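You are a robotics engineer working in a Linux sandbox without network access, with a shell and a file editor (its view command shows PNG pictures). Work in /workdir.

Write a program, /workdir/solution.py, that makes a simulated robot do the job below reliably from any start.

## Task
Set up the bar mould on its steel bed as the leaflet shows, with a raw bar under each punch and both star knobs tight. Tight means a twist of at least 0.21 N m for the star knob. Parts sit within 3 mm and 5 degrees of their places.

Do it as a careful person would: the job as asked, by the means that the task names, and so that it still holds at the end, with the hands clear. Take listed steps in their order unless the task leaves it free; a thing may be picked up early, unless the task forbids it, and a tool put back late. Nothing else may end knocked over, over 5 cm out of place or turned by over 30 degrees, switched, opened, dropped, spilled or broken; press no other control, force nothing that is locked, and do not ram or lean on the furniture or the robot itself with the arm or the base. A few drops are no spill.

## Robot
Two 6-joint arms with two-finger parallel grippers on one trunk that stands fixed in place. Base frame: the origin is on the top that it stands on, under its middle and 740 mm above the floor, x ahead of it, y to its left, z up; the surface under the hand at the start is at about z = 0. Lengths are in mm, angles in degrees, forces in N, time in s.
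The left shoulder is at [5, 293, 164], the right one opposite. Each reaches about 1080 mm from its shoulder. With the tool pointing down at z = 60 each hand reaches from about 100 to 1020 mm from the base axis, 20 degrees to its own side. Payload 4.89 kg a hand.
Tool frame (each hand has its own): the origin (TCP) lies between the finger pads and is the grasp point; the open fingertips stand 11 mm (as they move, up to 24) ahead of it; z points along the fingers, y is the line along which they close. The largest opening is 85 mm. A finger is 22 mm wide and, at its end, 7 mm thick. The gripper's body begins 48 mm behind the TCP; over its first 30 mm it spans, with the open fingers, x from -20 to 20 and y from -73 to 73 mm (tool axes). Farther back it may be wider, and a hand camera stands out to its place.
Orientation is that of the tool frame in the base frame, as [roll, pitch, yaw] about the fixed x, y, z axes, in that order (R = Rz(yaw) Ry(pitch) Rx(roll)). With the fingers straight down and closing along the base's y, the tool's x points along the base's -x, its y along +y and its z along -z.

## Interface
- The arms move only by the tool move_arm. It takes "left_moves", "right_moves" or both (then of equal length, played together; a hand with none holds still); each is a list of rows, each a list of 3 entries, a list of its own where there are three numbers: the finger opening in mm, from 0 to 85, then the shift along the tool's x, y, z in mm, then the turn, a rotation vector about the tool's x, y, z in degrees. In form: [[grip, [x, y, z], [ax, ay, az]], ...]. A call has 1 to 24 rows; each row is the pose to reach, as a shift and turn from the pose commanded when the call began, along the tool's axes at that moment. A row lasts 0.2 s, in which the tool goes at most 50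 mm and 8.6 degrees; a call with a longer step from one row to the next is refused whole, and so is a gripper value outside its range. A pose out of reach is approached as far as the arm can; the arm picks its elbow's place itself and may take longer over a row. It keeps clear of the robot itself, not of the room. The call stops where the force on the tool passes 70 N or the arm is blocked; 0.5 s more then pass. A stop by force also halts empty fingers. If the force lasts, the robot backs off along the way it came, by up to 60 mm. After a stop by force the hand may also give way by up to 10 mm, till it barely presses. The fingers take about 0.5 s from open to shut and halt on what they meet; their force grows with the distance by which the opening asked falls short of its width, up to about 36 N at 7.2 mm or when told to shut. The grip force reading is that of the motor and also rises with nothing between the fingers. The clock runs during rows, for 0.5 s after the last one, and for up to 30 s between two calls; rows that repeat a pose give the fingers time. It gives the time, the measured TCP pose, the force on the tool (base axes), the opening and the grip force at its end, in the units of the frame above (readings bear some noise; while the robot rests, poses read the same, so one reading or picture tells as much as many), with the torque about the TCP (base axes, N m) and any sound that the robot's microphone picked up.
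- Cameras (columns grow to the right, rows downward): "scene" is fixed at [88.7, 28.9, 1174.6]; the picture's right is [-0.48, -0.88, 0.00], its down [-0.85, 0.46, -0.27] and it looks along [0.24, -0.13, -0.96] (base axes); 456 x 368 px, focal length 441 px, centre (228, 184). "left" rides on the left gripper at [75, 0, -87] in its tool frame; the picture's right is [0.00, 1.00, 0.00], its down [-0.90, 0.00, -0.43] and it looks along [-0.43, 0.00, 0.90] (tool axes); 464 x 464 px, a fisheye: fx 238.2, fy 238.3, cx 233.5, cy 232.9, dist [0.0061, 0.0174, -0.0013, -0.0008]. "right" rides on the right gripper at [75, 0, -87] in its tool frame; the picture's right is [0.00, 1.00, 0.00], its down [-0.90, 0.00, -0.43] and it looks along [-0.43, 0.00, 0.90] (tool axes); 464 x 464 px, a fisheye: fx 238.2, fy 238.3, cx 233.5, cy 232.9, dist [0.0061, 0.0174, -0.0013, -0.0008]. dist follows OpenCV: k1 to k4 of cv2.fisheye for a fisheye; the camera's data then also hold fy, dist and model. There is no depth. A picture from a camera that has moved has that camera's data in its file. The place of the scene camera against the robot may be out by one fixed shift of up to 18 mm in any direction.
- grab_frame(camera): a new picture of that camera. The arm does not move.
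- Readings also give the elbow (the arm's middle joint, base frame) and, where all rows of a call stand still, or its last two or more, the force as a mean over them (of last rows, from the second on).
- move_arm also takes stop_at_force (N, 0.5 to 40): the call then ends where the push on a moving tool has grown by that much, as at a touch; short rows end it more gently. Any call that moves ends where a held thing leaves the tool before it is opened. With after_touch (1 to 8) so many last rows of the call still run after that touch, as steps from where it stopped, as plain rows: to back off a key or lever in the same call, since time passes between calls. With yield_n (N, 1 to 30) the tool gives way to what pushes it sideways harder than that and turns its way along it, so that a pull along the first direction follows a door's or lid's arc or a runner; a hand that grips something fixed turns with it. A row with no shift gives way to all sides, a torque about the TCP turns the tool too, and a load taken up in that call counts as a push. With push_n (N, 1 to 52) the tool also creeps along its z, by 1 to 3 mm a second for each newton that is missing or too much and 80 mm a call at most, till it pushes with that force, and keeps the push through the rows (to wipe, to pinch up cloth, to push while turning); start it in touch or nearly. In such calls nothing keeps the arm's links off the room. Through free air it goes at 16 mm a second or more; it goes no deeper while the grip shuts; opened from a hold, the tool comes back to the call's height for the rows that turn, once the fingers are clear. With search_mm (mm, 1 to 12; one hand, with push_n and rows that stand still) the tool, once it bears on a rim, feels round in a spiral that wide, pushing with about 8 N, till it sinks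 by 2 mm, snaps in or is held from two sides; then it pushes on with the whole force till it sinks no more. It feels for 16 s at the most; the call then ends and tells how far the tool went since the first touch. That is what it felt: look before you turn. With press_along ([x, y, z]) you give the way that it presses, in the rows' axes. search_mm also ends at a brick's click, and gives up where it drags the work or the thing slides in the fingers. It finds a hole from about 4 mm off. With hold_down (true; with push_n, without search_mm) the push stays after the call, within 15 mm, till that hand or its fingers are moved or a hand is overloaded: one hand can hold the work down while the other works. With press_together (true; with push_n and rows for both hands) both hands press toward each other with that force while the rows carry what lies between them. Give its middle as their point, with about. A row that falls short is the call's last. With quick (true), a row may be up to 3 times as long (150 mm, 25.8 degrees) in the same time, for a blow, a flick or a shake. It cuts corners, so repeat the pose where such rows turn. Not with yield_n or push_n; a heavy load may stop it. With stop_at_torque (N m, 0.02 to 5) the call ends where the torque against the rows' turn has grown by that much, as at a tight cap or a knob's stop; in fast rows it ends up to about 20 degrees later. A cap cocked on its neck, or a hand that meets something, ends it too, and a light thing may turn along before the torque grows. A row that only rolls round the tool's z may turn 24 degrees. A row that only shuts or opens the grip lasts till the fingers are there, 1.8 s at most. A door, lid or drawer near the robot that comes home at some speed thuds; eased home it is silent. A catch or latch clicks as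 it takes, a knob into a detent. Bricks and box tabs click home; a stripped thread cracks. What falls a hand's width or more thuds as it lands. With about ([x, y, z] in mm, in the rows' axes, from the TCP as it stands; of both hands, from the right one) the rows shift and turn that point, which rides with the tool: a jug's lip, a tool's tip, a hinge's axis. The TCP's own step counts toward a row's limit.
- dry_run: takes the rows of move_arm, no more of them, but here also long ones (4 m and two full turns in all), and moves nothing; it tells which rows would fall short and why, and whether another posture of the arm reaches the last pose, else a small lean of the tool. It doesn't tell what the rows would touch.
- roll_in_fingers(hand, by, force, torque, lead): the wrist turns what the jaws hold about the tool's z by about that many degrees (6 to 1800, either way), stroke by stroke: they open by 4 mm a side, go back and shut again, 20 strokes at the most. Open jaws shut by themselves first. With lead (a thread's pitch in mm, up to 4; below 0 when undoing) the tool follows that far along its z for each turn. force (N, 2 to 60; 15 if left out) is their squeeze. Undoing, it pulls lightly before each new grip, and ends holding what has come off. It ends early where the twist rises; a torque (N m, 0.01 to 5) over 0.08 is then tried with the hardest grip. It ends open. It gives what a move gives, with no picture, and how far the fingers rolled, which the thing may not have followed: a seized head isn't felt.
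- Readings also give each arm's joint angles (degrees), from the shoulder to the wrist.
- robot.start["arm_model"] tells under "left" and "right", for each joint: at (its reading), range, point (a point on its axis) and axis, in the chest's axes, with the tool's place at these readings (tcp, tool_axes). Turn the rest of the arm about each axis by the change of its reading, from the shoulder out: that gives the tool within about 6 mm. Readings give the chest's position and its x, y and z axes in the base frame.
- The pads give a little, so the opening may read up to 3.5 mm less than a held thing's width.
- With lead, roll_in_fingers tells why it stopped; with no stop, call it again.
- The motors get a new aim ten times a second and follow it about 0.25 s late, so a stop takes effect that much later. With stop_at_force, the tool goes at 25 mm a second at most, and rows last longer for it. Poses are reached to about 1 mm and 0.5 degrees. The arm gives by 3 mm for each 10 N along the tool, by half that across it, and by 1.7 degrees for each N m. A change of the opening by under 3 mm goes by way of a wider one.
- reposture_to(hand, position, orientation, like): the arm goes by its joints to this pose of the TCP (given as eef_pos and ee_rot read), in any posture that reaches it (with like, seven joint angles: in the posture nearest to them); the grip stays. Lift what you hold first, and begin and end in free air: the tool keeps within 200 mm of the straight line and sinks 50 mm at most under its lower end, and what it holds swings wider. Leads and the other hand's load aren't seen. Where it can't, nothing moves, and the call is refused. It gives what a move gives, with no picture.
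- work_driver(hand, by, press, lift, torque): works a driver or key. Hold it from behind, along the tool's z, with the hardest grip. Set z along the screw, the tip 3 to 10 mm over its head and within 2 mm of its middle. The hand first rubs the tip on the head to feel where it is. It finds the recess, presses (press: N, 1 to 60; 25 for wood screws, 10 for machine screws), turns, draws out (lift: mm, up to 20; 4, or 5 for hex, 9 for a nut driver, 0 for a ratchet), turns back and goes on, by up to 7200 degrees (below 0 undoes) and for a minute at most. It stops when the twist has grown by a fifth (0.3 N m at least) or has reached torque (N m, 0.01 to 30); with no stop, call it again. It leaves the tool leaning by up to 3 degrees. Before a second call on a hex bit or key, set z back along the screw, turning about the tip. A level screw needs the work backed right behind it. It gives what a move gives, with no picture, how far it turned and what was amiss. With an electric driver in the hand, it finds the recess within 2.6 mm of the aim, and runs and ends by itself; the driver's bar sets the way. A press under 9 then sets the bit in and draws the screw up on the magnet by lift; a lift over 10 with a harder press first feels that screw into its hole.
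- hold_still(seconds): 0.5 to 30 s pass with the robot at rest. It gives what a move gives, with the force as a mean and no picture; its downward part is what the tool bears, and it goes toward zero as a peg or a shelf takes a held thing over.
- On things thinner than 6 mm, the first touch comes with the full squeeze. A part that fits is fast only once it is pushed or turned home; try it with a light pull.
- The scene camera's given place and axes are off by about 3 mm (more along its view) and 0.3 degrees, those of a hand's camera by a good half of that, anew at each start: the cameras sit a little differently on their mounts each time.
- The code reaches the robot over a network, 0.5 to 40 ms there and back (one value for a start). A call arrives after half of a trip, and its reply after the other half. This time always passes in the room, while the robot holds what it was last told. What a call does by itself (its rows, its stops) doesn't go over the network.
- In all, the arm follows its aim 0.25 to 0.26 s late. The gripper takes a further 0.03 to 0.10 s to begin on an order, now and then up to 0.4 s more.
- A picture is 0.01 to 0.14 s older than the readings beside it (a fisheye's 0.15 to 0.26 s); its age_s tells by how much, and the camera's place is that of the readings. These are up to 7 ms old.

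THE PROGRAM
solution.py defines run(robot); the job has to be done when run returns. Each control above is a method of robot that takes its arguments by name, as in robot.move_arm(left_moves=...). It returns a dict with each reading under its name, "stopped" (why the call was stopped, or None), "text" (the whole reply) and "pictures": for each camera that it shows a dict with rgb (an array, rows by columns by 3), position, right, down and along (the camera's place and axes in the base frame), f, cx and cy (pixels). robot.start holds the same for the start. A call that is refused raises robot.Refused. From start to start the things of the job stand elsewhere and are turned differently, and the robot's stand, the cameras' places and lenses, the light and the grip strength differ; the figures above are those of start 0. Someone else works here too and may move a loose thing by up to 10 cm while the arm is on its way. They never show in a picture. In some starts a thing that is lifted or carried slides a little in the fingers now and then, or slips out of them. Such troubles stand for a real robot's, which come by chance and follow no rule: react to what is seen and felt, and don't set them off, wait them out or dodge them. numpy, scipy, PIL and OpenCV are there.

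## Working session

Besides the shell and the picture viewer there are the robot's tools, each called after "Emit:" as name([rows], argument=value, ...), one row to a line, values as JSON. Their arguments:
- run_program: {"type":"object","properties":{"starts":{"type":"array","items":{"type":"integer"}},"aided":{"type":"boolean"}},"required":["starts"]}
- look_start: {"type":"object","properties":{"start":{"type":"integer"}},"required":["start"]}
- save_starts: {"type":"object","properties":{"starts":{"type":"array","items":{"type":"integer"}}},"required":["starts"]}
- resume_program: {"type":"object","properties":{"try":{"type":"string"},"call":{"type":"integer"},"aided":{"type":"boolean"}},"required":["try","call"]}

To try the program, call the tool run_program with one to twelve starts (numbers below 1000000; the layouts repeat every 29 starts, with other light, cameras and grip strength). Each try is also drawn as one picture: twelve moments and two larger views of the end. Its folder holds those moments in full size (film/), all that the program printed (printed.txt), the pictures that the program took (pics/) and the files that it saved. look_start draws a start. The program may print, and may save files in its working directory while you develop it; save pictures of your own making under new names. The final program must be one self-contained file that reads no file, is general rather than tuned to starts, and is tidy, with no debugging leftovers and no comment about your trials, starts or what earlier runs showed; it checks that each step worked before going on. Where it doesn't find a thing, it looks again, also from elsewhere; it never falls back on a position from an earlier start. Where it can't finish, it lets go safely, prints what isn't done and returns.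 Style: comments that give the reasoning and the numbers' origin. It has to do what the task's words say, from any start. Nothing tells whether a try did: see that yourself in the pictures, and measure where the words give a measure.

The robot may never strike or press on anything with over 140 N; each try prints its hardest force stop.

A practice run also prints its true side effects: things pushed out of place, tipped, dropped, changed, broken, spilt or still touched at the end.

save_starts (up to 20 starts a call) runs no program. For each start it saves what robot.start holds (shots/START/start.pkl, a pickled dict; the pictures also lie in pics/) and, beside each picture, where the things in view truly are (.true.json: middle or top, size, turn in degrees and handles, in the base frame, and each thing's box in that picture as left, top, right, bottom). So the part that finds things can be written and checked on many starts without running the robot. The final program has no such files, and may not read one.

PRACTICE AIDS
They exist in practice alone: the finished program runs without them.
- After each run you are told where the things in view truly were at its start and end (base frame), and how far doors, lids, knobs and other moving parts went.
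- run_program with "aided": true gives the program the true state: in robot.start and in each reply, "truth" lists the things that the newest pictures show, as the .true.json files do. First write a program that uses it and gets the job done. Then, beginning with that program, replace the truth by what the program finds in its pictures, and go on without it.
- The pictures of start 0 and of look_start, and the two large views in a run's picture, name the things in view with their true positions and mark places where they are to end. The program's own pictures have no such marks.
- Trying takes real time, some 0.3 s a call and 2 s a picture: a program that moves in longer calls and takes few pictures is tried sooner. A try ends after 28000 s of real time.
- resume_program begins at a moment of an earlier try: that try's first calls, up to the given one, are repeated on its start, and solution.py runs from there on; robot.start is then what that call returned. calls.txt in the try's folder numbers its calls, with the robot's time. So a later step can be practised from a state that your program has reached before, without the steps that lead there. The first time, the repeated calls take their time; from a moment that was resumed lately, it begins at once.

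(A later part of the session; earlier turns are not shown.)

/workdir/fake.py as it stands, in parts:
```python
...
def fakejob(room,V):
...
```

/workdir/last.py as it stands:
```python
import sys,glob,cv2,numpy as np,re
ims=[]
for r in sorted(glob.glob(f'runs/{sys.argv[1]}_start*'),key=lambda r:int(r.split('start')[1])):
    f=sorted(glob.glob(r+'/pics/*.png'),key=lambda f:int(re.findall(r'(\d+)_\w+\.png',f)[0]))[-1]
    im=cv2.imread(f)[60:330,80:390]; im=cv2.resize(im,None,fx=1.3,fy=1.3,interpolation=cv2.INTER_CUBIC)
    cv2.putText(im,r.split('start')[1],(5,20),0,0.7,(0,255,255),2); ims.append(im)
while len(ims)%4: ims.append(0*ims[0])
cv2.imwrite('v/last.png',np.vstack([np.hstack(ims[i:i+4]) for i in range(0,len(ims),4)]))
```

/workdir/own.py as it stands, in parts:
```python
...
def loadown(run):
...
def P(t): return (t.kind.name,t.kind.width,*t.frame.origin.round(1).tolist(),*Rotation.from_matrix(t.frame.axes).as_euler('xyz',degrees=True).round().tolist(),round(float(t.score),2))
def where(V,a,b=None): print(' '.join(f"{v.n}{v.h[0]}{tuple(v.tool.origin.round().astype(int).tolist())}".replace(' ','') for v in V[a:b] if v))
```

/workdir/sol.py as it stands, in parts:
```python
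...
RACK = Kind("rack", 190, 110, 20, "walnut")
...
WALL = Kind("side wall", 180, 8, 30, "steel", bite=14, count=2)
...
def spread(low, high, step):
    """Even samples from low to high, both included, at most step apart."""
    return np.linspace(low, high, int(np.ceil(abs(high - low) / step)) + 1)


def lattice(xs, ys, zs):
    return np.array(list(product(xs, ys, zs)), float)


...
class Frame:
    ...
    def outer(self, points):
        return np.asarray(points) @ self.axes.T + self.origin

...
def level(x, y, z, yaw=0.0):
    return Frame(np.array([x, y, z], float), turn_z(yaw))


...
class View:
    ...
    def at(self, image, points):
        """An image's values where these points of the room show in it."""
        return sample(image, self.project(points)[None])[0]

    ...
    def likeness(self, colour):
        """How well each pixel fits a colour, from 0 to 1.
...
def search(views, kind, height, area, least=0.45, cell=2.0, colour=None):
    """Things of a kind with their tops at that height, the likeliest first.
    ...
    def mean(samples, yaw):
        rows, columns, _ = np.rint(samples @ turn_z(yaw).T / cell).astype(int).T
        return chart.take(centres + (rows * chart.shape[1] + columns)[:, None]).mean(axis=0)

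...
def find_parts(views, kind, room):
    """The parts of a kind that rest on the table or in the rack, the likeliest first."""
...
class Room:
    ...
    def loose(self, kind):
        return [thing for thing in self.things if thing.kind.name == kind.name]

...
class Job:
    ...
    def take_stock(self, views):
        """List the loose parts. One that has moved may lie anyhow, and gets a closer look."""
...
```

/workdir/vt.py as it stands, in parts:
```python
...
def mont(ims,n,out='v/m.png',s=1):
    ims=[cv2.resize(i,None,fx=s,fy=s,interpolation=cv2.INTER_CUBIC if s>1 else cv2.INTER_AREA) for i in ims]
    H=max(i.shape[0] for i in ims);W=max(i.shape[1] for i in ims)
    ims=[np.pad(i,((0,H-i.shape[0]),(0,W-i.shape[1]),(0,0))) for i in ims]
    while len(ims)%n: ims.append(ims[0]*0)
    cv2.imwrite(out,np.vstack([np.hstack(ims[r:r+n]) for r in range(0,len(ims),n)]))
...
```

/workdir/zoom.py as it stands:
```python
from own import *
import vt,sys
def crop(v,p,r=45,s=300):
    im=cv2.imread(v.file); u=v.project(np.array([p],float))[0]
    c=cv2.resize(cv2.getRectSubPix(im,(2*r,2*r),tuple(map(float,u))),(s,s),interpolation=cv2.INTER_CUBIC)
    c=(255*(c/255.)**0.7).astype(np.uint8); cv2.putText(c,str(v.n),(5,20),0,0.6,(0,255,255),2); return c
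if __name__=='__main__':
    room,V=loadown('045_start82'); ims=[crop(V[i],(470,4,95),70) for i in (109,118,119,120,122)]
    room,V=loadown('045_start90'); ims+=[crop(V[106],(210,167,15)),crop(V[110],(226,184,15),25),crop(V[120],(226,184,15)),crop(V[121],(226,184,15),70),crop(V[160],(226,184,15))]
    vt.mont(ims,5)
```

View /workdir/runs/053_start108/film.png

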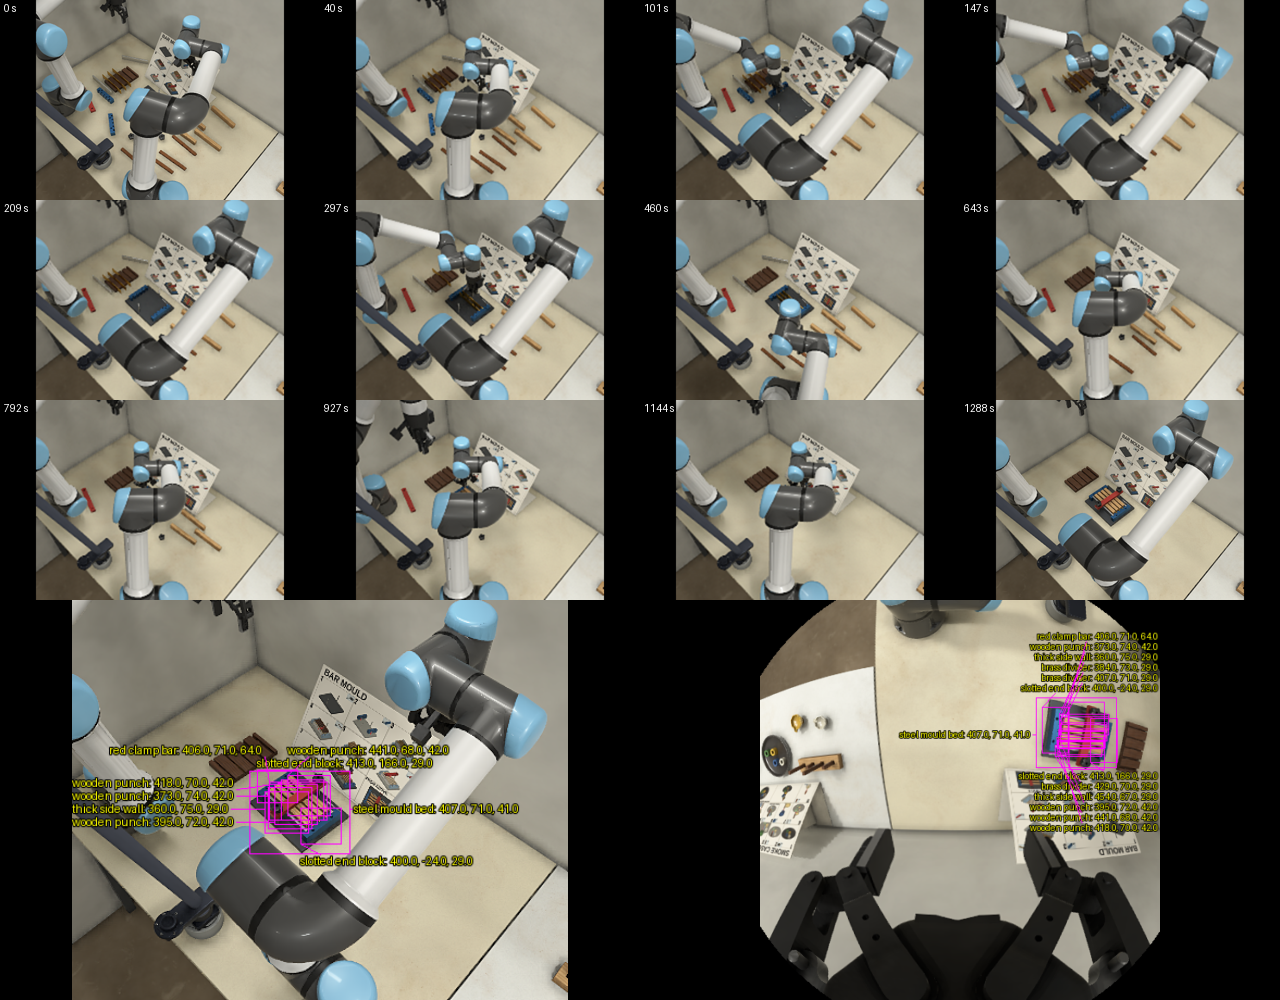

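```bash
cd /workdir && cat > t39.py <<'E'
from zoom import *
room,V=loadown('053_start108'); print(room.corner,room.sheet.origin)
for a,b in ((5,13),(33,41),(64,72),(76,96)):
    W=V[a:b]; room.things=search(W,RACK,RACK.height,room.area,least=0.3)[:1]
    print(a,[P(t)[1:] for t in find_parts(W,WALL,room)]); print('   ',[P(t)[2:] for t in search(W,WALL,30,room.area,least=0.1)][:3])
where(V,72,76); where(V,96,100)
W=V[5:9]; ims=[]
for p,yaw in (((311,383,30),-91),((597,397,30),118)):
    for v in W:
        pts=level(*p,yaw).outer(lattice(spread(-70,70,10),[0],[0])); t=[np.median(v.at(x.astype(np.float32),pts)) for x in v.tones]
        print(p,v.n,np.round(t,2),v.at(v.likeness('steel'),pts).mean().round(2),v.at(v.clear,pts).mean().round(2), (v.rgb/v.balanced)[0,0].round())
vt.mont([cv2.imread(v.file) for v in W[::3]]+[cv2.cvtColor((255*v.likeness('steel')).astype(np.uint8),cv2.COLOR_GRAY2BGR) for v in W[::3]],2)
E
OMP_NUM_THREADS=1 timeout 570 python3 t39.py
```

```text
[762 642] [538.16  38.05   0.  ]
5 [(8, 311.9, 381.8, 30.0, -0.0, 0.0, 88.0, 0.66), (8, 595.6, 396.2, 30.0, 0.0, 0.0, 118.0, 0.66)]
    [(312.0, 382.0, 30.0, 0.0, 0.0, 90.0, 0.72), (596.0, 398.0, 30.0, 0.0, 0.0, 118.0, 0.72), (152.0, 116.0, 30.0, 0.0, 0.0, 56.0, 0.31)]
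33 [(8, 312.3, 382.4, 30.0, -0.0, 0.0, 88.0, 0.59)]
    [(312.0, 382.0, 30.0, 0.0, 0.0, 90.0, 0.67), (598.0, 392.0, 30.0, 0.0, 0.0, 118.0, 0.31), (322.0, 44.0, 30.0, 0.0, 0.0, 86.0, 0.26)]
64 [(8, 312.3, 382.1, 30.0, -0.0, 0.0, 88.0, 0.59)]
    [(312.0, 380.0, 30.0, 0.0, 0.0, 90.0, 0.66), (396.0, 78.0, 30.0, 0.0, 0.0, 86.0, 0.39), (600.0, 390.0, 30.0, 0.0, 0.0, 118.0, 0.39)]
76 [(8, 596.3, 396.2, 30.0, 0.0, -0.0, 118.0, 0.68), (8, 311.4, 382.3, 30.0, 0.0, -0.0, 89.0, 0.62), (8, 391.9, 63.4, 44.0, -0.0, -0.0, 86.0, 0.36)]
    [(312.0, 382.0, 30.0, 0.0, 0.0, 90.0, 0.8), (598.0, 394.0, 30.0, 0.0, 0.0, 118.0, 0.78), (396.0, 70.0, 30.0, 0.0, 0.0, 86.0, 0.44)]
72l(340,106,150) 73l(332,5,150) 74l(474,-3,150) 75l(480,98,150)
96l(586,408,150) 97l(634,319,149) 98l(681,310,150) 99l(635,399,150)
(311, 383, 30) 5 [  -0.03   -0.05    0.12 -154.9     0.13] 1.0 1.0 [183. 173. 147.]
(311, 383, 30) 6 [  -0.44   -0.02    0.07 -162.04    0.08] 0.79 1.0 [229. 221. 191.]
(311, 383, 30) 7 [  -0.5    -0.02    0.07 -160.92    0.07] 0.71 1.0 [215. 207. 178.]
(311, 383, 30) 8 [   0.     -0.04    0.11 -160.45    0.12] 0.99 1.0 [205. 197. 170.]
(597, 397, 30) 5 [  -0.25   -0.05    0.1  -153.07    0.11] 1.0 1.0 [183. 173. 147.]
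(597, 397, 30) 6 [  -0.49   -0.01    0.04 -158.89    0.05] 0.3 1.0 [229. 221. 191.]
(597, 397, 30) 7 [  -1.27   -0.01    0.07 -159.91    0.07] 0.34 0.0 [215. 207. 178.]
(597, 397, 30) 8 [  -0.23   -0.03    0.09 -161.36    0.09] 0.94 0.07 [205. 197. 170.]
```

View /workdir/v/m.png

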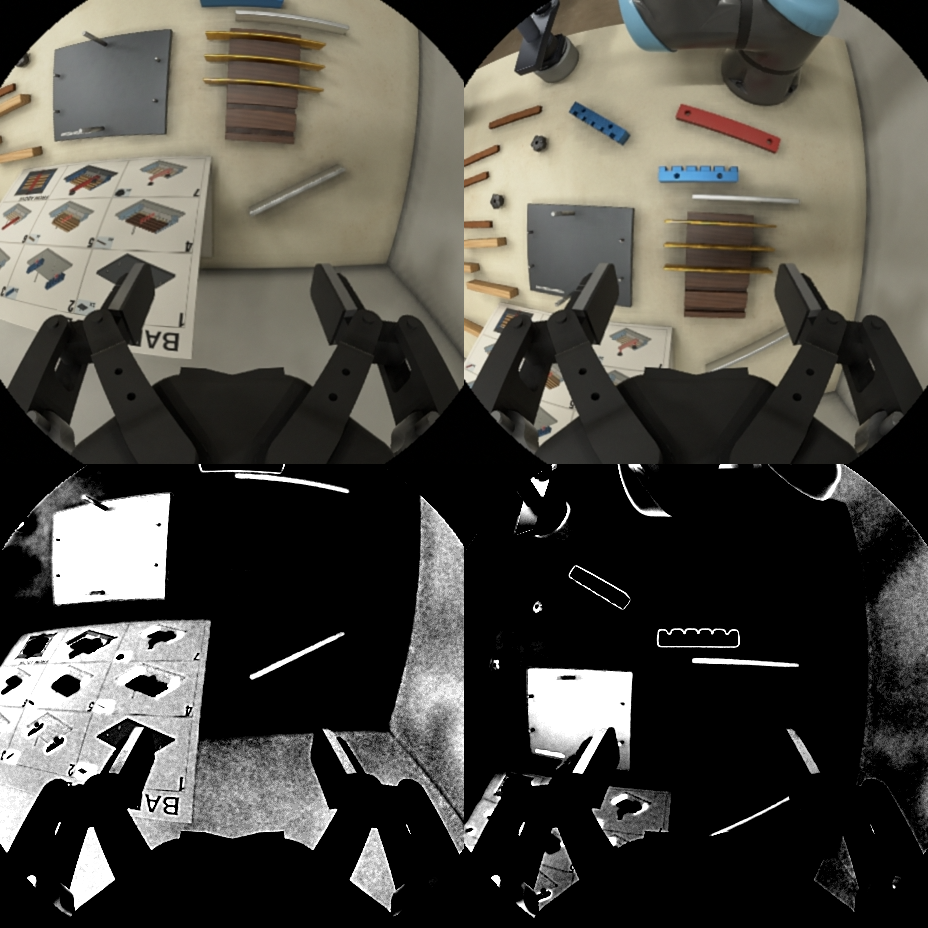

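```bash
cd /workdir && cat fake.py | head -40; cat > t40.py <<'E'
from zoom import *
room,V=loadown('053_start108'); where(V,41,50); where(V,100,101); where(V,105,106)
job=fakejob(room,[v for v in V if v]); job.take_stock(V[5:13])
sol.log=lambda *a: print(*a) if any(k in a[0] for k in('FOUND','fit','stray')) else None
for n,(a,b),rounds in ((2,(33,41),[41,45]),(5,(64,72),[72]),(5,(76,96),[96])):
    for s in room.seats[:n]: s.filled=True
    job.look_round=lambda f,r=rounds:(lambda i:V[i:i+4])(r.pop(0)) if r else []
    job.take_stock(V[a:b]); print('=>',a,[(P(t)[1:],t.astray) for t in room.loose(WALL)])
E
OMP_NUM_THREADS=1 timeout 570 python3 t40.py | grep -v "^stock" | cut -c1-330
```

```text
from off import *
class FakeRobot:
    class Refused(Exception): pass
    def dry_run(self,**k): return {'text':''}
def fakejob(room,V):
    job=Job.__new__(Job); job.robot=FakeRobot(); job.room=room; job.tried=[]; job.upset=False; rd={}
    job.hands=[]
    for n in SIDE:
        h=Hand.__new__(Hand); h.name,h.side,h.robot,h.readings,h.room=n,SIDE[n],job.robot,rd,room
        h.load=None; h.grip=85; h.parks=[downward(430, 300 * h.side, 520, 180), downward(150, 10 * h.side, 650, 180)]
        def play(poses,h=h,**o):
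            h.aim=np.array(poses[-1],float); rd[h.name+'_eef_pos']=h.aim[:3]; rd[h.name+'_ee_rot']=h.aim[3:]; rd[h.name+'_width']=h.load.kind.width if h.load else h.grip; rd['stopped']=None
        h.play=play; h.aim_samples=1; play([h.parks[0]]); job.hands.append(h)
    job.hands[0].other,job.hands[1].other=job.hands[::-1]
    return job
41l(358,393,151) 42l(352,293,151) 43l(496,286,151) 44l(500,385,151) 45l(340,106,150) 46l(332,6,150) 47l(473,-4,151) 48l(480,96,150) 49l(388,323,124)
100l(312,413,115)
105l(612,369,116)
  stray [([332.0, 48.0, 20.0], 86, 30, 0.36), ([332.0, 54.0, 8.0], 86, 30, 0.34), ([332.0, 50.0, 32.0], 84, 30, 0.31), ([598.0, 392.0, 30.0], 118, 8, 0.31), ([333.0, 52.0, 19.0], 86, 30, 0.49), ([333.0, 53.0, 18.0], 86, 30, 0.49), ([333.0, 52.0, 18.0], 86, 30, 0.49), ([603.0, 391.0, 28.0], 117, 8, 0.19)]
     fit 8 [322.01  54.54  10.36] [-0.    0.28 86.11] 0.4069228558938055
     fit 30 [332.64  53.82   8.46] [ 0.01 -0.64 85.92] 0.402870085431508
  FOUND 8 [322.  55.  10.] True
=> 33 [((8, 312.3, 382.4, 30.0, -0.0, 0.0, 88.0, 0.59), False), ((8, 322.0, 54.5, 10.4, -0.0, 0.0, 86.0, 0.41), True)]
  stray [([396.0, 78.0, 30.0], 86, 8, 0.39), ([600.0, 390.0, 30.0], 118, 8, 0.39), ([396.0, 76.0, 42.0], 86, 8, 0.37), ([332.0, 48.0, 20.0], 86, 30, 0.36), ([396.0, 76.0, 37.0], 86, 8, 0.45), ([596.0, 399.0, 29.0], 118, 8, 0.22), ([396.0, 76.0, 37.0], 86, 8, 0.45), ([333.0, 52.0, 21.0], 85, 30, 0.48)]
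     fit 8 [321.24  54.46  12.14] [-0.    0.46 85.94] 0.35018411310841113
     fit 30 [331.89  49.9   12.03] [-0.27 -0.46 85.71] 0.3297333200634421
  FOUND 8 [321.  54.  12.] True
=> 64 [((8, 312.3, 382.1, 30.0, -0.0, 0.0, 88.0, 0.59), False), ((8, 321.2, 54.5, 12.1, -0.0, 0.0, 86.0, 0.35), True)]
  stray [([598.0, 394.0, 30.0], 118, 8, 0.78), ([596.0, 392.0, 42.0], 118, 8, 0.53), ([582.0, 404.0, 78.0], 118, 8, 0.46), ([584.0, 406.0, 66.0], 118, 8, 0.44), ([597.0, 396.0, 28.0], 118, 8, 0.58), ([597.0, 396.0, 28.0], 118, 8, 0.58), ([597.0, 396.0, 28.0], 118, 8, 0.58), ([597.0, 396.0, 29.0], 118, 8, 0.58)]
     fit 8 [596.89 396.3   28.83] [  0.    -0.03 118.03] 0.6134374993655637
     fit 30 [599.39 399.98  36.9 ] [ -0.02  -2.2  119.03] 0.3179458910724359
  FOUND 8 [597. 396.  29.] False
=> 76 [((8, 311.4, 382.3, 30.0, 0.0, -0.0, 89.0, 0.62), False), ((8, 596.9, 396.3, 28.8, 0.0, -0.0, 118.0, 0.61), False)]
```

```bash
cd /workdir && cmp solution.py final_053.py && cmp solution.py runs/053_start98/solution.py && echo unchanged
```

```text
unchanged
```

Emit:
run_program(starts=[110,111,112,113,114,115,116,117,118,119,120,121])

```text
start 110: the program ran to its end; ended at 1050 s after 779 calls; force stops 0; side effects: none; picture: runs/055_start110/film.png
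truly, at the start (base frame, mm): steel mould bed middle [375.0, 56.0, 41.0], turned 1.0 degrees; slotted end block middle [99.0, 142.0, 15.0], turned 85.0 degrees; slotted end block middle [249.0, 332.0, 15.0], turned 157.0 degrees; brass divider middle [374.0, 298.0, 23.0], turned -86.0 degrees; brass divider middle [412.0, 301.0, 23.0], turned -86.0 degrees; brass divider middle [450.0, 303.0, 23.0], turned -86.0 degrees; thick side wall middle [488.0, 306.0, 23.0], turned -86.0 degrees; thick side wall middle [526.0, 309.0, 23.0], turned -86.0 degrees; raw paste bar middle [240.0, -173.0, 6.0], turned 105.0 degrees; wooden punch middle [430.0, -101.0, 16.0], turned 179.0 degrees; raw paste bar middle [280.0, -441.0, 6.0], turned -79.0 degrees; wooden punch middle [426.0, -294.0, 16.0], turned 78.0 degrees; raw paste bar middle [299.0, -255.0, 6.0], turned -90.0 degrees; wooden punch middle [495.0, -250.0, 16.0], turned -83.0 degrees; raw paste bar middle [342.0, -271.0, 6.0], turned 84.0 degrees; wooden punch middle [539.0, -255.0, 16.0], turned -90.0 degrees
truly, at the end (base frame, mm): steel mould bed middle [375.0, 56.0, 41.0], turned 1.0 degrees; slotted end block middle [470.0, 58.0, 29.0], turned 1.0 degrees; slotted end block middle [279.0, 55.0, 29.0], turned -179.0 degrees; brass divider middle [376.0, 34.0, 29.0], turned 1.0 degrees; brass divider middle [375.0, 56.0, 29.0], turned 1.0 degrees; brass divider middle [375.0, 79.0, 29.0], turned 1.0 degrees; thick side wall middle [374.0, 9.0, 29.0], turned 1.0 degrees; thick side wall middle [374.0, 104.0, 29.0], turned 1.0 degrees; wooden punch middle [375.0, 45.0, 42.0], turned -179.0 degrees; wooden punch middle [374.0, 68.0, 42.0], turned 1.0 degrees; wooden punch middle [376.0, 22.0, 42.0], turned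 -179.0 degrees; wooden punch middle [373.0, 91.0, 42.0], turned 1.0 degrees; red clamp bar middle [375.0, 56.0, 64.0], turned 1.0 degrees; star knob middle [373.0, 131.0, 82.0], turned -158.0 degrees; star knob middle [376.0, -19.0, 82.0], turned 53.0 degrees
The mould is set up; its knobs withstand 0.50 and 0.49 N m.

start 111: the program ran to its end; ended at 1290 s after 935 calls; force stops 0; side effects: none; picture: runs/055_start111/film.png
truly, at the start (base frame, mm): steel mould bed middle [396.0, 3.0, 41.0], turned -89.0 degrees; slotted end block middle [230.0, 201.0, 15.0], turned -158.0 degrees; slotted end block middle [114.0, 281.0, 15.0], turned 112.0 degrees; brass divider middle [349.0, 260.0, 23.0], turned -90.0 degrees; brass divider middle [387.0, 260.0, 23.0], turned -90.0 degrees; brass divider middle [425.0, 260.0, 23.0], turned -90.0 degrees; thick side wall middle [595.0, 327.0, 15.0], turned 110.0 degrees; thick side wall middle [533.0, 33.0, 15.0], turned -87.0 degrees; raw paste bar middle [132.0, -23.0, 6.0], turned 124.0 degrees; wooden punch middle [398.0, -293.0, 16.0], turned -93.0 degrees; raw paste bar middle [228.0, -188.0, 6.0], turned -61.0 degrees; wooden punch middle [447.0, -228.0, 16.0], turned -91.0 degrees; raw paste bar middle [309.0, -286.0, 6.0], turned -93.0 degrees; wooden punch middle [488.0, -266.0, 16.0], turned -91.0 degrees; raw paste bar middle [346.0, -255.0, 6.0], turned -90.0 degrees; wooden punch middle [527.0, -243.0, 16.0], turned -88.0 degrees
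truly, at the end (base frame, mm): steel mould bed middle [395.0, 3.0, 41.0], turned -89.0 degrees; slotted end block middle [394.0, 98.0, 29.0], turned 91.0 degrees; slotted end block middle [397.0, -92.0, 29.0], turned -89.0 degrees; brass divider middle [373.0, 3.0, 29.0], turned -89.0 degrees; brass divider middle [396.0, 3.0, 29.0], turned -89.0 degrees; brass divider middle [418.0, 3.0, 29.0], turned -89.0 degrees; thick side wall middle [443.0, 2.0, 29.0], turned 91.0 degrees; thick side wall middle [348.0, 2.0, 29.0], turned -89.0 degrees; wooden punch middle [407.0, 3.0, 42.0], turned -89.0 degrees; wooden punch middle [384.0, 4.0, 42.0], turned -89.0 degrees; wooden punch middle [430.0, 5.0, 42.0], turned -89.0 degrees; wooden punch middle [361.0, 3.0, 42.0], turned -89.0 degrees; red clamp bar middle [395.0, 3.0, 65.0], turned -90.0 degrees; star knob middle [470.0, 4.0, 82.0], turned 56.0 degrees; star knob middle [320.0, 2.0, 83.0], turned -14.0 degrees
Setback: the fingers missed the side wall
Setback: the side wall slipped out of the fingers
The mould is set up; its knobs withstand 0.39 and 0.53 N m.

start 112: the program ran to its end; ended at 1028 s after 767 calls; force stops 0; side effects: none; picture: runs/055_start112/film.png
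truly, at the start (base frame, mm): steel mould bed middle [368.0, 81.0, 41.0], turned -89.0 degrees; slotted end block middle [233.0, 246.0, 15.0], turned -180.0 degrees; slotted end block middle [180.0, 301.0, 15.0], turned -172.0 degrees; brass divider middle [353.0, 309.0, 23.0], turned -88.0 degrees; brass divider middle [391.0, 310.0, 23.0], turned -88.0 degrees; brass divider middle [429.0, 311.0, 23.0], turned -88.0 degrees; thick side wall middle [467.0, 313.0, 23.0], turned -88.0 degrees; thick side wall middle [620.0, 368.0, 15.0], turned 91.0 degrees; raw paste bar middle [123.0, -88.0, 6.0], turned 119.0 degrees; wooden punch middle [394.0, -186.0, 16.0], turned -90.0 degrees; raw paste bar middle [227.0, -143.0, 6.0], turned -67.0 degrees; wooden punch middle [454.0, -181.0, 16.0], turned -88.0 degrees; raw paste bar middle [189.0, -318.0, 6.0], turned -44.0 degrees; wooden punch middle [507.0, -227.0, 16.0], turned -85.0 degrees; raw paste bar middle [355.0, -138.0, 6.0], turned -91.0 degrees; wooden punch middle [608.0, -315.0, 16.0], turned -107.0 degrees
truly, at the end (base frame, mm): steel mould bed middle [368.0, 81.0, 41.0], turned -89.0 degrees; slotted end block middle [367.0, 176.0, 29.0], turned 91.0 degrees; slotted end block middle [369.0, -14.0, 29.0], turned -89.0 degrees; brass divider middle [368.0, 81.0, 29.0], turned -89.0 degrees; brass divider middle [390.0, 81.0, 29.0], turned -89.0 degrees; brass divider middle [345.0, 81.0, 29.0], turned -89.0 degrees; thick side wall middle [320.0, 80.0, 29.0], turned -89.0 degrees; thick side wall middle [415.0, 81.0, 29.0], turned 91.0 degrees; wooden punch middle [379.0, 81.0, 42.0], turned -89.0 degrees; wooden punch middle [356.0, 80.0, 42.0], turned -89.0 degrees; wooden punch middle [401.0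, 82.0, 42.0], turned -89.0 degrees; wooden punch middle [333.0, 80.0, 42.0], turned -89.0 degrees; red clamp bar middle [367.0, 80.0, 65.0], turned -89.0 degrees; star knob middle [293.0, 80.0, 82.0], turned 21.0 degrees; star knob middle [443.0, 81.0, 83.0], turned -98.0 degrees
The mould is set up; its knobs withstand 0.45 and 0.39 N m.

start 113: the program ran to its end; ended at 1247 s after 904 calls; force stops 0; side effects: none; picture: runs/055_start113/film.png
truly, at the start (base frame, mm): steel mould bed middle [438.0, 78.0, 41.0], turned -95.0 degrees; slotted end block middle [225.0, 388.0, 15.0], turned 10.0 degrees; slotted end block middle [87.0, 139.0, 15.0], turned 134.0 degrees; brass divider middle [333.0, 364.0, 23.0], turned -104.0 degrees; brass divider middle [370.0, 355.0, 23.0], turned -104.0 degrees; brass divider middle [407.0, 346.0, 23.0], turned -104.0 degrees; thick side wall middle [444.0, 338.0, 23.0], turned -104.0 degrees; thick side wall middle [481.0, 329.0, 23.0], turned -104.0 degrees; raw paste bar middle [206.0, -333.0, 6.0], turned 15.0 degrees; wooden punch middle [397.0, -205.0, 16.0], turned -87.0 degrees; raw paste bar middle [182.0, -91.0, 6.0], turned 82.0 degrees; wooden punch middle [449.0, -228.0, 16.0], turned -91.0 degrees; raw paste bar middle [311.0, -209.0, 6.0], turned -89.0 degrees; wooden punch middle [498.0, -192.0, 16.0], turned -89.0 degrees; raw paste bar middle [349.0, -190.0, 6.0], turned -88.0 degrees; wooden punch middle [539.0, -205.0, 16.0], turned -90.0 degrees
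truly, at the end (base frame, mm): steel mould bed middle [437.0, 78.0, 41.0], turned -95.0 degrees; slotted end block middle [429.0, -17.0, 29.0], turned -95.0 degrees; slotted end block middle [446.0, 173.0, 29.0], turned 85.0 degrees; brass divider middle [415.0, 79.0, 29.0], turned -95.0 degrees; brass divider middle [460.0, 77.0, 29.0], turned -95.0 degrees; brass divider middle [437.0, 77.0, 29.0], turned -95.0 degrees; thick side wall middle [390.0, 82.0, 29.0], turned -95.0 degrees; thick side wall middle [485.0, 74.0, 29.0], turned -95.0 degrees; wooden punch middle [426.0, 79.0, 42.0], turned -95.0 degrees; wooden punch middle [449.0, 77.0, 42.0], turned -95.0 degrees; wooden punch middle [472.0, 74.0, 42.0], turned -95.0 degrees; wooden punch middle [404.0, 80.0, 42.0], turned -95.0 degrees; red clamp bar middle [436.0, 77.0, 64.0], turned 85.0 degrees; star knob middle [363.0, 84.0, 82.0], turned -128.0 degrees; star knob middle [512.0, 71.0, 82.0], turned 30.0 degrees
The mould is set up; its knobs withstand 0.42 and 0.49 N m.

start 114: the program ran to its end; ended at 1281 s after 916 calls; force stops 0; side effects: none; picture: runs/055_start114/film.png
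truly, at the start (base frame, mm): steel mould bed middle [433.0, -52.0, 41.0], turned -106.0 degrees; slotted end block middle [99.0, 108.0, 15.0], turned 12.0 degrees; slotted end block middle [209.0, -77.0, 15.0], turned -20.0 degrees; brass divider middle [362.0, 207.0, 23.0], turned -76.0 degrees; brass divider middle [399.0, 216.0, 23.0], turned -76.0 degrees; brass divider middle [436.0, 226.0, 23.0], turned -76.0 degrees; thick side wall middle [473.0, 235.0, 23.0], turned -76.0 degrees; thick side wall middle [510.0, 244.0, 23.0], turned -76.0 degrees; raw paste bar middle [246.0, -342.0, 6.0], turned -100.0 degrees; wooden punch middle [379.0, -353.0, 16.0], turned 88.0 degrees; raw paste bar middle [135.0, -227.0, 6.0], turned 99.0 degrees; wooden punch middle [431.0, -395.0, 16.0], turned -100.0 degrees; raw paste bar middle [299.0, -305.0, 6.0], turned -90.0 degrees; wooden punch middle [494.0, -289.0, 16.0], turned -87.0 degrees; raw paste bar middle [338.0, -284.0, 6.0], turned -85.0 degrees; wooden punch middle [614.0, -391.0, 16.0], turned -136.0 degrees
truly, at the end (base frame, mm): steel mould bed middle [433.0, -52.0, 41.0], turned -106.0 degrees; slotted end block middle [407.0, -144.0, 29.0], turned -106.0 degrees; slotted end block middle [459.0, 40.0, 29.0], turned 74.0 degrees; brass divider middle [455.0, -58.0, 29.0], turned -106.0 degrees; brass divider middle [433.0, -53.0, 29.0], turned -106.0 degrees; brass divider middle [411.0, -46.0, 29.0], turned -106.0 degrees; thick side wall middle [387.0, -38.0, 29.0], turned -106.0 degrees; thick side wall middle [478.0, -65.0, 29.0], turned -106.0 degrees; wooden punch middle [422.0, -48.0, 42.0], turned 74.0 degrees; wooden punch middle [444.0, -54.0, 42.0], turned -106.0 degrees; wooden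 punch middle [466.0, -60.0, 42.0], turned -106.0 degrees; wooden punch middle [400.0, -42.0, 42.0], turned -106.0 degrees; red clamp bar middle [432.0, -51.0, 65.0], turned 74.0 degrees; star knob middle [505.0, -72.0, 82.0], turned -44.0 degrees; star knob middle [361.0, -32.0, 83.0], turned -30.0 degrees
Setback: the brass divider slipped out of the fingers
Setback: the fingers missed the star knob
The mould is set up; its knobs withstand 0.40 and 0.44 N m.

start 115: the program ran to its end; ended at 1084 s after 827 calls; force stops 0; side effects: none; picture: runs/055_start115/film.png
truly, at the start (base frame, mm): steel mould bed middle [409.0, -68.0, 41.0], turned -87.0 degrees; slotted end block middle [146.0, 39.0, 15.0], turned -37.0 degrees; slotted end block middle [149.0, 198.0, 15.0], turned 42.0 degrees; brass divider middle [357.0, 222.0, 23.0], turned -101.0 degrees; brass divider middle [394.0, 215.0, 23.0], turned -101.0 degrees; brass divider middle [432.0, 207.0, 23.0], turned -101.0 degrees; thick side wall middle [291.0, 203.0, 15.0], turned 96.0 degrees; thick side wall middle [506.0, 192.0, 23.0], turned -101.0 degrees; raw paste bar middle [166.0, -260.0, 6.0], turned 114.0 degrees; wooden punch middle [539.0, -127.0, 16.0], turned -93.0 degrees; raw paste bar middle [234.0, -346.0, 6.0], turned -93.0 degrees; wooden punch middle [603.0, -387.0, 16.0], turned 121.0 degrees; raw paste bar middle [285.0, -315.0, 6.0], turned -87.0 degrees; wooden punch middle [522.0, -339.0, 16.0], turned -88.0 degrees; raw paste bar middle [395.0, -360.0, 6.0], turned -90.0 degrees; wooden punch middle [446.0, -355.0, 16.0], turned -94.0 degrees
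truly, at the end (base frame, mm): steel mould bed middle [408.0, -68.0, 41.0], turned -87.0 degrees; slotted end block middle [403.0, 27.0, 29.0], turned 93.0 degrees; slotted end block middle [414.0, -163.0, 29.0], turned -87.0 degrees; brass divider middle [431.0, -67.0, 29.0], turned -87.0 degrees; brass divider middle [408.0, -68.0, 29.0], turned -87.0 degrees; brass divider middle [386.0, -70.0, 29.0], turned -87.0 degrees; thick side wall middle [455.0, -65.0, 29.0], turned 93.0 degrees; thick side wall middle [361.0, -70.0, 29.0], turned -87.0 degrees; raw paste bar middle [442.0, -66.0, 20.0], turned 93.0 degrees; wooden punch middle [397.0, -69.0, 42.0], turned -87.0 degrees; raw paste bar middle [374.0, -70.0, 20.0], turned -87.0 degrees; wooden punch middle [442.0, -68.0, 42.0], turned 93.0 degrees; raw paste bar middle [420.0, -68.0, 20.0], turned -87.0 degrees; wooden punch middle [374.0, -71.0, 42.0], turned -87.0 degrees; raw paste bar middle [397.0, -69.0, 20.0], turned -86.0 degrees; wooden punch middle [420.0, -68.0, 42.0], turned -87.0 degrees
The mould is set up; its knobs withstand 0.41 and 0.49 N m.

start 116: the program ran to its end; ended at 1074 s after 809 calls; force stops 0; side effects: none; picture: runs/055_start116/film.png
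truly, at the start (base frame, mm): steel mould bed middle [419.0, -41.0, 41.0], turned -88.0 degrees; slotted end block middle [113.0, 47.0, 15.0], turned 30.0 degrees; slotted end block middle [225.0, 243.0, 15.0], turned -15.0 degrees; brass divider middle [384.0, 241.0, 23.0], turned -94.0 degrees; brass divider middle [422.0, 238.0, 23.0], turned -94.0 degrees; brass divider middle [460.0, 236.0, 23.0], turned -94.0 degrees; thick side wall middle [498.0, 233.0, 23.0], turned -94.0 degrees; thick side wall middle [536.0, 231.0, 23.0], turned -94.0 degrees; raw paste bar middle [142.0, -272.0, 6.0], turned -31.0 degrees; wooden punch middle [402.0, -298.0, 16.0], turned -89.0 degrees; raw paste bar middle [253.0, -312.0, 6.0], turned 88.0 degrees; wooden punch middle [436.0, -284.0, 16.0], turned -90.0 degrees; raw paste bar middle [310.0, -279.0, 6.0], turned 87.0 degrees; wooden punch middle [505.0, -259.0, 16.0], turned -97.0 degrees; raw paste bar middle [357.0, -258.0, 6.0], turned 91.0 degrees; wooden punch middle [674.0, -352.0, 16.0], turned 42.0 degrees
truly, at the end (base frame, mm): steel mould bed middle [419.0, -41.0, 41.0], turned -88.0 degrees; slotted end block middle [423.0, -136.0, 29.0], turned -88.0 degrees; slotted end block middle [416.0, 54.0, 29.0], turned 92.0 degrees; brass divider middle [419.0, -40.0, 29.0], turned -88.0 degrees; brass divider middle [442.0, -40.0, 29.0], turned -88.0 degrees; brass divider middle [397.0, -42.0, 29.0], turned -88.0 degrees; thick side wall middle [372.0, -43.0, 29.0], turned -88.0 degrees; thick side wall middle [466.0, -39.0, 29.0], turned -88.0 degrees; wooden punch middle [453.0, -40.0, 42.0], turned -88.0 degrees; wooden punch middle [385.0, -43.0, 42.0], turned -88.0 degrees; wooden punch middle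 [431.0, -41.0, 42.0], turned -88.0 degrees; wooden punch middle [408.0, -42.0, 42.0], turned 92.0 degrees; red clamp bar middle [418.0, -42.0, 65.0], turned 92.0 degrees; star knob middle [344.0, -44.0, 82.0], turned -66.0 degrees; star knob middle [494.0, -38.0, 83.0], turned 145.0 degrees
The mould is set up; its knobs withstand 0.59 and 0.40 N m.

start 117: the program ran to its end; ended at 1040 s after 783 calls; force stops 0; side effects: none; picture: runs/055_start117/film.png
truly, at the start (base frame, mm): steel mould bed middle [448.0, -49.0, 41.0], turned -88.0 degrees; slotted end block middle [299.0, -77.0, 15.0], turned -15.0 degrees; slotted end block middle [227.0, 257.0, 15.0], turned -100.0 degrees; brass divider middle [355.0, 217.0, 23.0], turned -86.0 degrees; brass divider middle [393.0, 220.0, 23.0], turned -86.0 degrees; brass divider middle [431.0, 222.0, 23.0], turned -86.0 degrees; thick side wall middle [469.0, 225.0, 23.0], turned -86.0 degrees; thick side wall middle [506.0, 228.0, 23.0], turned -86.0 degrees; raw paste bar middle [201.0, -297.0, 6.0], turned 93.0 degrees; wooden punch middle [388.0, -272.0, 16.0], turned 108.0 degrees; raw paste bar middle [252.0, -314.0, 6.0], turned -98.0 degrees; wooden punch middle [482.0, -302.0, 16.0], turned -80.0 degrees; raw paste bar middle [321.0, -316.0, 6.0], turned -90.0 degrees; wooden punch middle [643.0, -377.0, 16.0], turned -85.0 degrees; raw paste bar middle [64.0, -189.0, 6.0], turned -98.0 degrees; wooden punch middle [538.0, -301.0, 16.0], turned -86.0 degrees
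truly, at the end (base frame, mm): steel mould bed middle [448.0, -49.0, 41.0], turned -87.0 degrees; slotted end block middle [452.0, -145.0, 29.0], turned -88.0 degrees; slotted end block middle [444.0, 46.0, 29.0], turned 93.0 degrees; brass divider middle [425.0, -51.0, 29.0], turned -87.0 degrees; brass divider middle [448.0, -50.0, 29.0], turned -87.0 degrees; brass divider middle [471.0, -49.0, 29.0], turned -87.0 degrees; thick side wall middle [400.0, -51.0, 29.0], turned -87.0 degrees; thick side wall middle [495.0, -48.0, 29.0], turned -87.0 degrees; raw paste bar middle [414.0, -52.0, 20.0], turned 92.0 degrees; wooden punch middle [414.0, -50.0, 42.0], turned 93.0 degrees; raw paste bar middle [482.0, -47.0, 20.0], turned -87.0 degrees; wooden punch middle [436.0, -49.0, 42.0], turned -88.0 degrees; raw paste bar middle [459.0, -49.0, 20.0], turned -88.0 degrees; wooden punch middle [460.0, -48.0, 42.0], turned -87.0 degrees; raw paste bar middle [436.0, -50.0, 20.0], turned -87.0 degrees; wooden punch middle [482.0, -48.0, 42.0], turned -88.0 degrees
The mould is set up; its knobs withstand 0.40 and 0.34 N m.

start 118: the program ran to its end; ended at 1293 s after 952 calls; force stops 0; side effects: none; picture: runs/055_start118/film.png
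truly, at the start (base frame, mm): steel mould bed middle [391.0, 28.0, 41.0], turned -90.0 degrees; slotted end block middle [42.0, 277.0, 15.0], turned 1.0 degrees; slotted end block middle [172.0, 244.0, 15.0], turned -171.0 degrees; brass divider middle [287.0, 318.0, 23.0], turned -100.0 degrees; brass divider middle [325.0, 311.0, 23.0], turned -100.0 degrees; brass divider middle [362.0, 304.0, 23.0], turned -100.0 degrees; thick side wall middle [400.0, 298.0, 23.0], turned -100.0 degrees; thick side wall middle [522.0, 350.0, 15.0], turned 89.0 degrees; raw paste bar middle [140.0, -100.0, 6.0], turned -82.0 degrees; wooden punch middle [351.0, -250.0, 16.0], turned -95.0 degrees; raw paste bar middle [199.0, -232.0, 6.0], turned -96.0 degrees; wooden punch middle [401.0, -268.0, 16.0], turned -88.0 degrees; raw paste bar middle [252.0, -287.0, 6.0], turned -87.0 degrees; wooden punch middle [452.0, -266.0, 16.0], turned -92.0 degrees; raw paste bar middle [307.0, -218.0, 6.0], turned -90.0 degrees; wooden punch middle [600.0, -328.0, 16.0], turned -11.0 degrees
truly, at the end (base frame, mm): steel mould bed middle [390.0, 28.0, 41.0], turned -90.0 degrees; slotted end block middle [390.0, -67.0, 29.0], turned -90.0 degrees; slotted end block middle [391.0, 123.0, 29.0], turned 90.0 degrees; brass divider middle [413.0, 28.0, 29.0], turned -90.0 degrees; brass divider middle [368.0, 29.0, 29.0], turned -90.0 degrees; brass divider middle [390.0, 28.0, 29.0], turned -90.0 degrees; thick side wall middle [343.0, 29.0, 29.0], turned -90.0 degrees; thick side wall middle [438.0, 28.0, 29.0], turned 90.0 degrees; wooden punch middle [425.0, 29.0, 42.0], turned -90.0 degrees; wooden punch middle [379.0, 28.0, 42.0], turned -90.0 degrees; wooden punch middle [402.0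, 29.0, 42.0], turned -90.0 degrees; wooden punch middle [356.0, 28.0, 42.0], turned 90.0 degrees; red clamp bar middle [391.0, 28.0, 64.0], turned -90.0 degrees; star knob middle [465.0, 27.0, 82.0], turned -125.0 degrees; star knob middle [315.0, 28.0, 83.0], turned 60.0 degrees
Setback: the brass divider slipped out of the fingers
Setback: the star knob needs another grip
The mould is set up; its knobs withstand 0.41 and 0.49 N m.

start 119: the program ran to its end; ended at 1348 s after 1011 calls; force stops 0; side effects: none; picture: runs/055_start119/film.png
truly, at the start (base frame, mm): steel mould bed middle [384.0, -61.0, 41.0], turned -92.0 degrees; slotted end block middle [116.0, 124.0, 15.0], turned 163.0 degrees; slotted end block middle [302.0, 139.0, 15.0], turned 175.0 degrees; brass divider middle [365.0, 264.0, 23.0], turned -96.0 degrees; brass divider middle [402.0, 260.0, 23.0], turned -96.0 degrees; brass divider middle [440.0, 256.0, 23.0], turned -96.0 degrees; thick side wall middle [478.0, 252.0, 23.0], turned -96.0 degrees; thick side wall middle [516.0, 248.0, 23.0], turned -96.0 degrees; raw paste bar middle [208.0, -314.0, 6.0], turned -85.0 degrees; wooden punch middle [302.0, -426.0, 16.0], turned -91.0 degrees; raw paste bar middle [78.0, -279.0, 6.0], turned -76.0 degrees; wooden punch middle [422.0, -343.0, 16.0], turned -113.0 degrees; raw paste bar middle [162.0, -327.0, 6.0], turned 95.0 degrees; wooden punch middle [504.0, -312.0, 16.0], turned -89.0 degrees; raw paste bar middle [259.0, -262.0, 6.0], turned -89.0 degrees; wooden punch middle [588.0, -320.0, 16.0], turned -61.0 degrees
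truly, at the end (base frame, mm): steel mould bed middle [383.0, -61.0, 41.0], turned -91.0 degrees; slotted end block middle [381.0, -156.0, 29.0], turned -91.0 degrees; slotted end block middle [386.0, 34.0, 29.0], turned 89.0 degrees; brass divider middle [383.0, -62.0, 29.0], turned -92.0 degrees; brass divider middle [406.0, -63.0, 29.0], turned -92.0 degrees; brass divider middle [361.0, -62.0, 29.0], turned -91.0 degrees; thick side wall middle [336.0, -59.0, 29.0], turned -91.0 degrees; thick side wall middle [430.0, -61.0, 29.0], turned -92.0 degrees; wooden punch middle [394.0, -60.0, 42.0], turned -92.0 degrees; wooden punch middle [372.0, -60.0, 42.0], turned -91.0 degrees; wooden punch middle [417.0, -61.0, 42.0], turned -91.0 degrees; wooden punch middle [349.0, -59.0, 42.0], turned -92.0 degrees; red clamp bar middle [384.0, -60.0, 64.0], turned 89.0 degrees; star knob middle [308.0, -59.0, 83.0], turned 87.0 degrees; star knob middle [458.0, -63.0, 82.0], turned 141.0 degrees
Setback: the end block slipped out of the fingers
Setback: the punch slipped out of the fingers
Setback: the clamp bar slipped out of the fingers
The mould is set up; its knobs withstand 0.35 and 0.60 N m.

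start 120: the program ran to its end; ended at 1172 s after 850 calls; force stops 0; side effects: none; picture: runs/055_start120/film.png
truly, at the start (base frame, mm): steel mould bed middle [423.0, 65.0, 41.0], turned 81.0 degrees; slotted end block middle [126.0, 247.0, 15.0], turned -18.0 degrees; slotted end block middle [109.0, -38.0, 15.0], turned 176.0 degrees; brass divider middle [330.0, 362.0, 23.0], turned -101.0 degrees; brass divider middle [368.0, 355.0, 23.0], turned -101.0 degrees; brass divider middle [405.0, 348.0, 23.0], turned -101.0 degrees; thick side wall middle [567.0, 366.0, 15.0], turned -100.0 degrees; thick side wall middle [480.0, 334.0, 23.0], turned -101.0 degrees; raw paste bar middle [91.0, -222.0, 6.0], turned 75.0 degrees; wooden punch middle [397.0, -237.0, 16.0], turned -97.0 degrees; raw paste bar middle [236.0, -183.0, 6.0], turned 76.0 degrees; wooden punch middle [456.0, -210.0, 16.0], turned -91.0 degrees; raw paste bar middle [296.0, -187.0, 6.0], turned -87.0 degrees; wooden punch middle [495.0, -216.0, 16.0], turned -92.0 degrees; raw paste bar middle [344.0, -165.0, 6.0], turned -91.0 degrees; wooden punch middle [534.0, -193.0, 16.0], turned -89.0 degrees
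truly, at the end (base frame, mm): steel mould bed middle [423.0, 65.0, 41.0], turned 81.0 degrees; slotted end block middle [407.0, -29.0, 29.0], turned -99.0 degrees; slotted end block middle [438.0, 159.0, 29.0], turned 81.0 degrees; brass divider middle [423.0, 65.0, 29.0], turned -99.0 degrees; brass divider middle [400.0, 68.0, 29.0], turned -99.0 degrees; brass divider middle [445.0, 62.0, 29.0], turned -100.0 degrees; thick side wall middle [469.0, 58.0, 29.0], turned -99.0 degrees; thick side wall middle [376.0, 72.0, 29.0], turned -99.0 degrees; wooden punch middle [434.0, 63.0, 42.0], turned -100.0 degrees; wooden punch middle [412.0, 67.0, 42.0], turned -99.0 degrees; wooden punch middle [456.0, 59.0, 42.0], turned -100.0 degrees; wooden punch middle [390.0, 71.0, 42.0], turned -99.0 degrees; red clamp bar middle [422.0, 64.0, 64.0], turned 80.0 degrees; star knob middle [349.0, 78.0, 82.0], turned 126.0 degrees; star knob middle [497.0, 53.0, 82.0], turned -112.0 degrees
Setback: the fingers missed the end block
The mould is set up; its knobs withstand 0.41 and 0.45 N m.

start 121: the program ran to its end; ended at 1180 s after 882 calls; force stops 0; side effects: none; picture: runs/055_start121/film.png
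truly, at the start (base frame, mm): steel mould bed middle [431.0, 9.0, 41.0], turned -85.0 degrees; slotted end block middle [178.0, 254.0, 15.0], turned 165.0 degrees; slotted end block middle [266.0, 366.0, 15.0], turned 172.0 degrees; brass divider middle [353.0, 281.0, 23.0], turned -95.0 degrees; brass divider middle [391.0, 278.0, 23.0], turned -95.0 degrees; brass divider middle [429.0, 275.0, 23.0], turned -95.0 degrees; thick side wall middle [606.0, 333.0, 15.0], turned -83.0 degrees; thick side wall middle [504.0, 269.0, 23.0], turned -95.0 degrees; raw paste bar middle [205.0, -276.0, 6.0], turned -97.0 degrees; wooden punch middle [347.0, -220.0, 16.0], turned 86.0 degrees; raw paste bar middle [259.0, -262.0, 6.0], turned -93.0 degrees; wooden punch middle [416.0, -271.0, 16.0], turned -107.0 degrees; raw paste bar middle [299.0, -255.0, 6.0], turned -90.0 degrees; wooden punch middle [477.0, -251.0, 16.0], turned -91.0 degrees; raw paste bar middle [91.0, -92.0, 6.0], turned 100.0 degrees; wooden punch middle [627.0, -328.0, 16.0], turned 161.0 degrees
truly, at the end (base frame, mm): steel mould bed middle [430.0, 8.0, 41.0], turned -85.0 degrees; slotted end block middle [422.0, 103.0, 29.0], turned 95.0 degrees; slotted end block middle [438.0, -86.0, 29.0], turned -85.0 degrees; brass divider middle [408.0, 6.0, 29.0], turned -85.0 degrees; brass divider middle [430.0, 8.0, 29.0], turned -85.0 degrees; brass divider middle [453.0, 11.0, 29.0], turned -85.0 degrees; thick side wall middle [478.0, 13.0, 29.0], turned -85.0 degrees; thick side wall middle [383.0, 6.0, 29.0], turned -85.0 degrees; wooden punch middle [419.0, 8.0, 42.0], turned 95.0 degrees; wooden punch middle [464.0, 11.0, 42.0], turned -85.0 degrees; wooden punch middle [441.0, 9.0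, 42.0], turned -85.0 degrees; wooden punch middle [396.0, 6.0, 42.0], turned 95.0 degrees; red clamp bar middle [431.0, 9.0, 65.0], turned -85.0 degrees; star knob middle [356.0, 2.0, 83.0], turned 147.0 degrees; star knob middle [505.0, 15.0, 82.0], turned -126.0 degrees
Setback: the raw bar needs another grip
The mould is set up; its knobs withstand 0.44 and 0.67 N m.
```

```bash
cd /workdir && cmp solution.py final_053.py && echo same && python3 last.py 055 && ls -la v/last.png && cat meas.py | head -60
```

```text
same
-rw-r--r-- 1 agent agent 2474146 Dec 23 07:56 v/last.png
import numpy as np,sys
S={'b':[(95.5,0),(-95.5,0)],'d':[(0,0),(0,23),(0,-23)],'w':[(0,48),(0,-48)],'p':[(0,s*y) for s in(1,-1) for y in(11.5,34.5)],'c':[(0,0)],'k':[(0,76),(0,-76)]}
for l in sys.stdin:
    n,bed,*gs=l.split('|'); x,y,a=map(float,bed.split()); a=np.radians(a); R=np.array([[np.cos(a),-np.sin(a)],[np.sin(a),np.cos(a)]]); o=[]
    for g in gs:
        k,*v=g.split(); P=(np.array(v,float).reshape(-1,2)-[x,y])@R
        o.append(f"{k} {max(np.linalg.norm(p-S[k],axis=1).min() for p in P):.1f}")
    print(n,*o)
```

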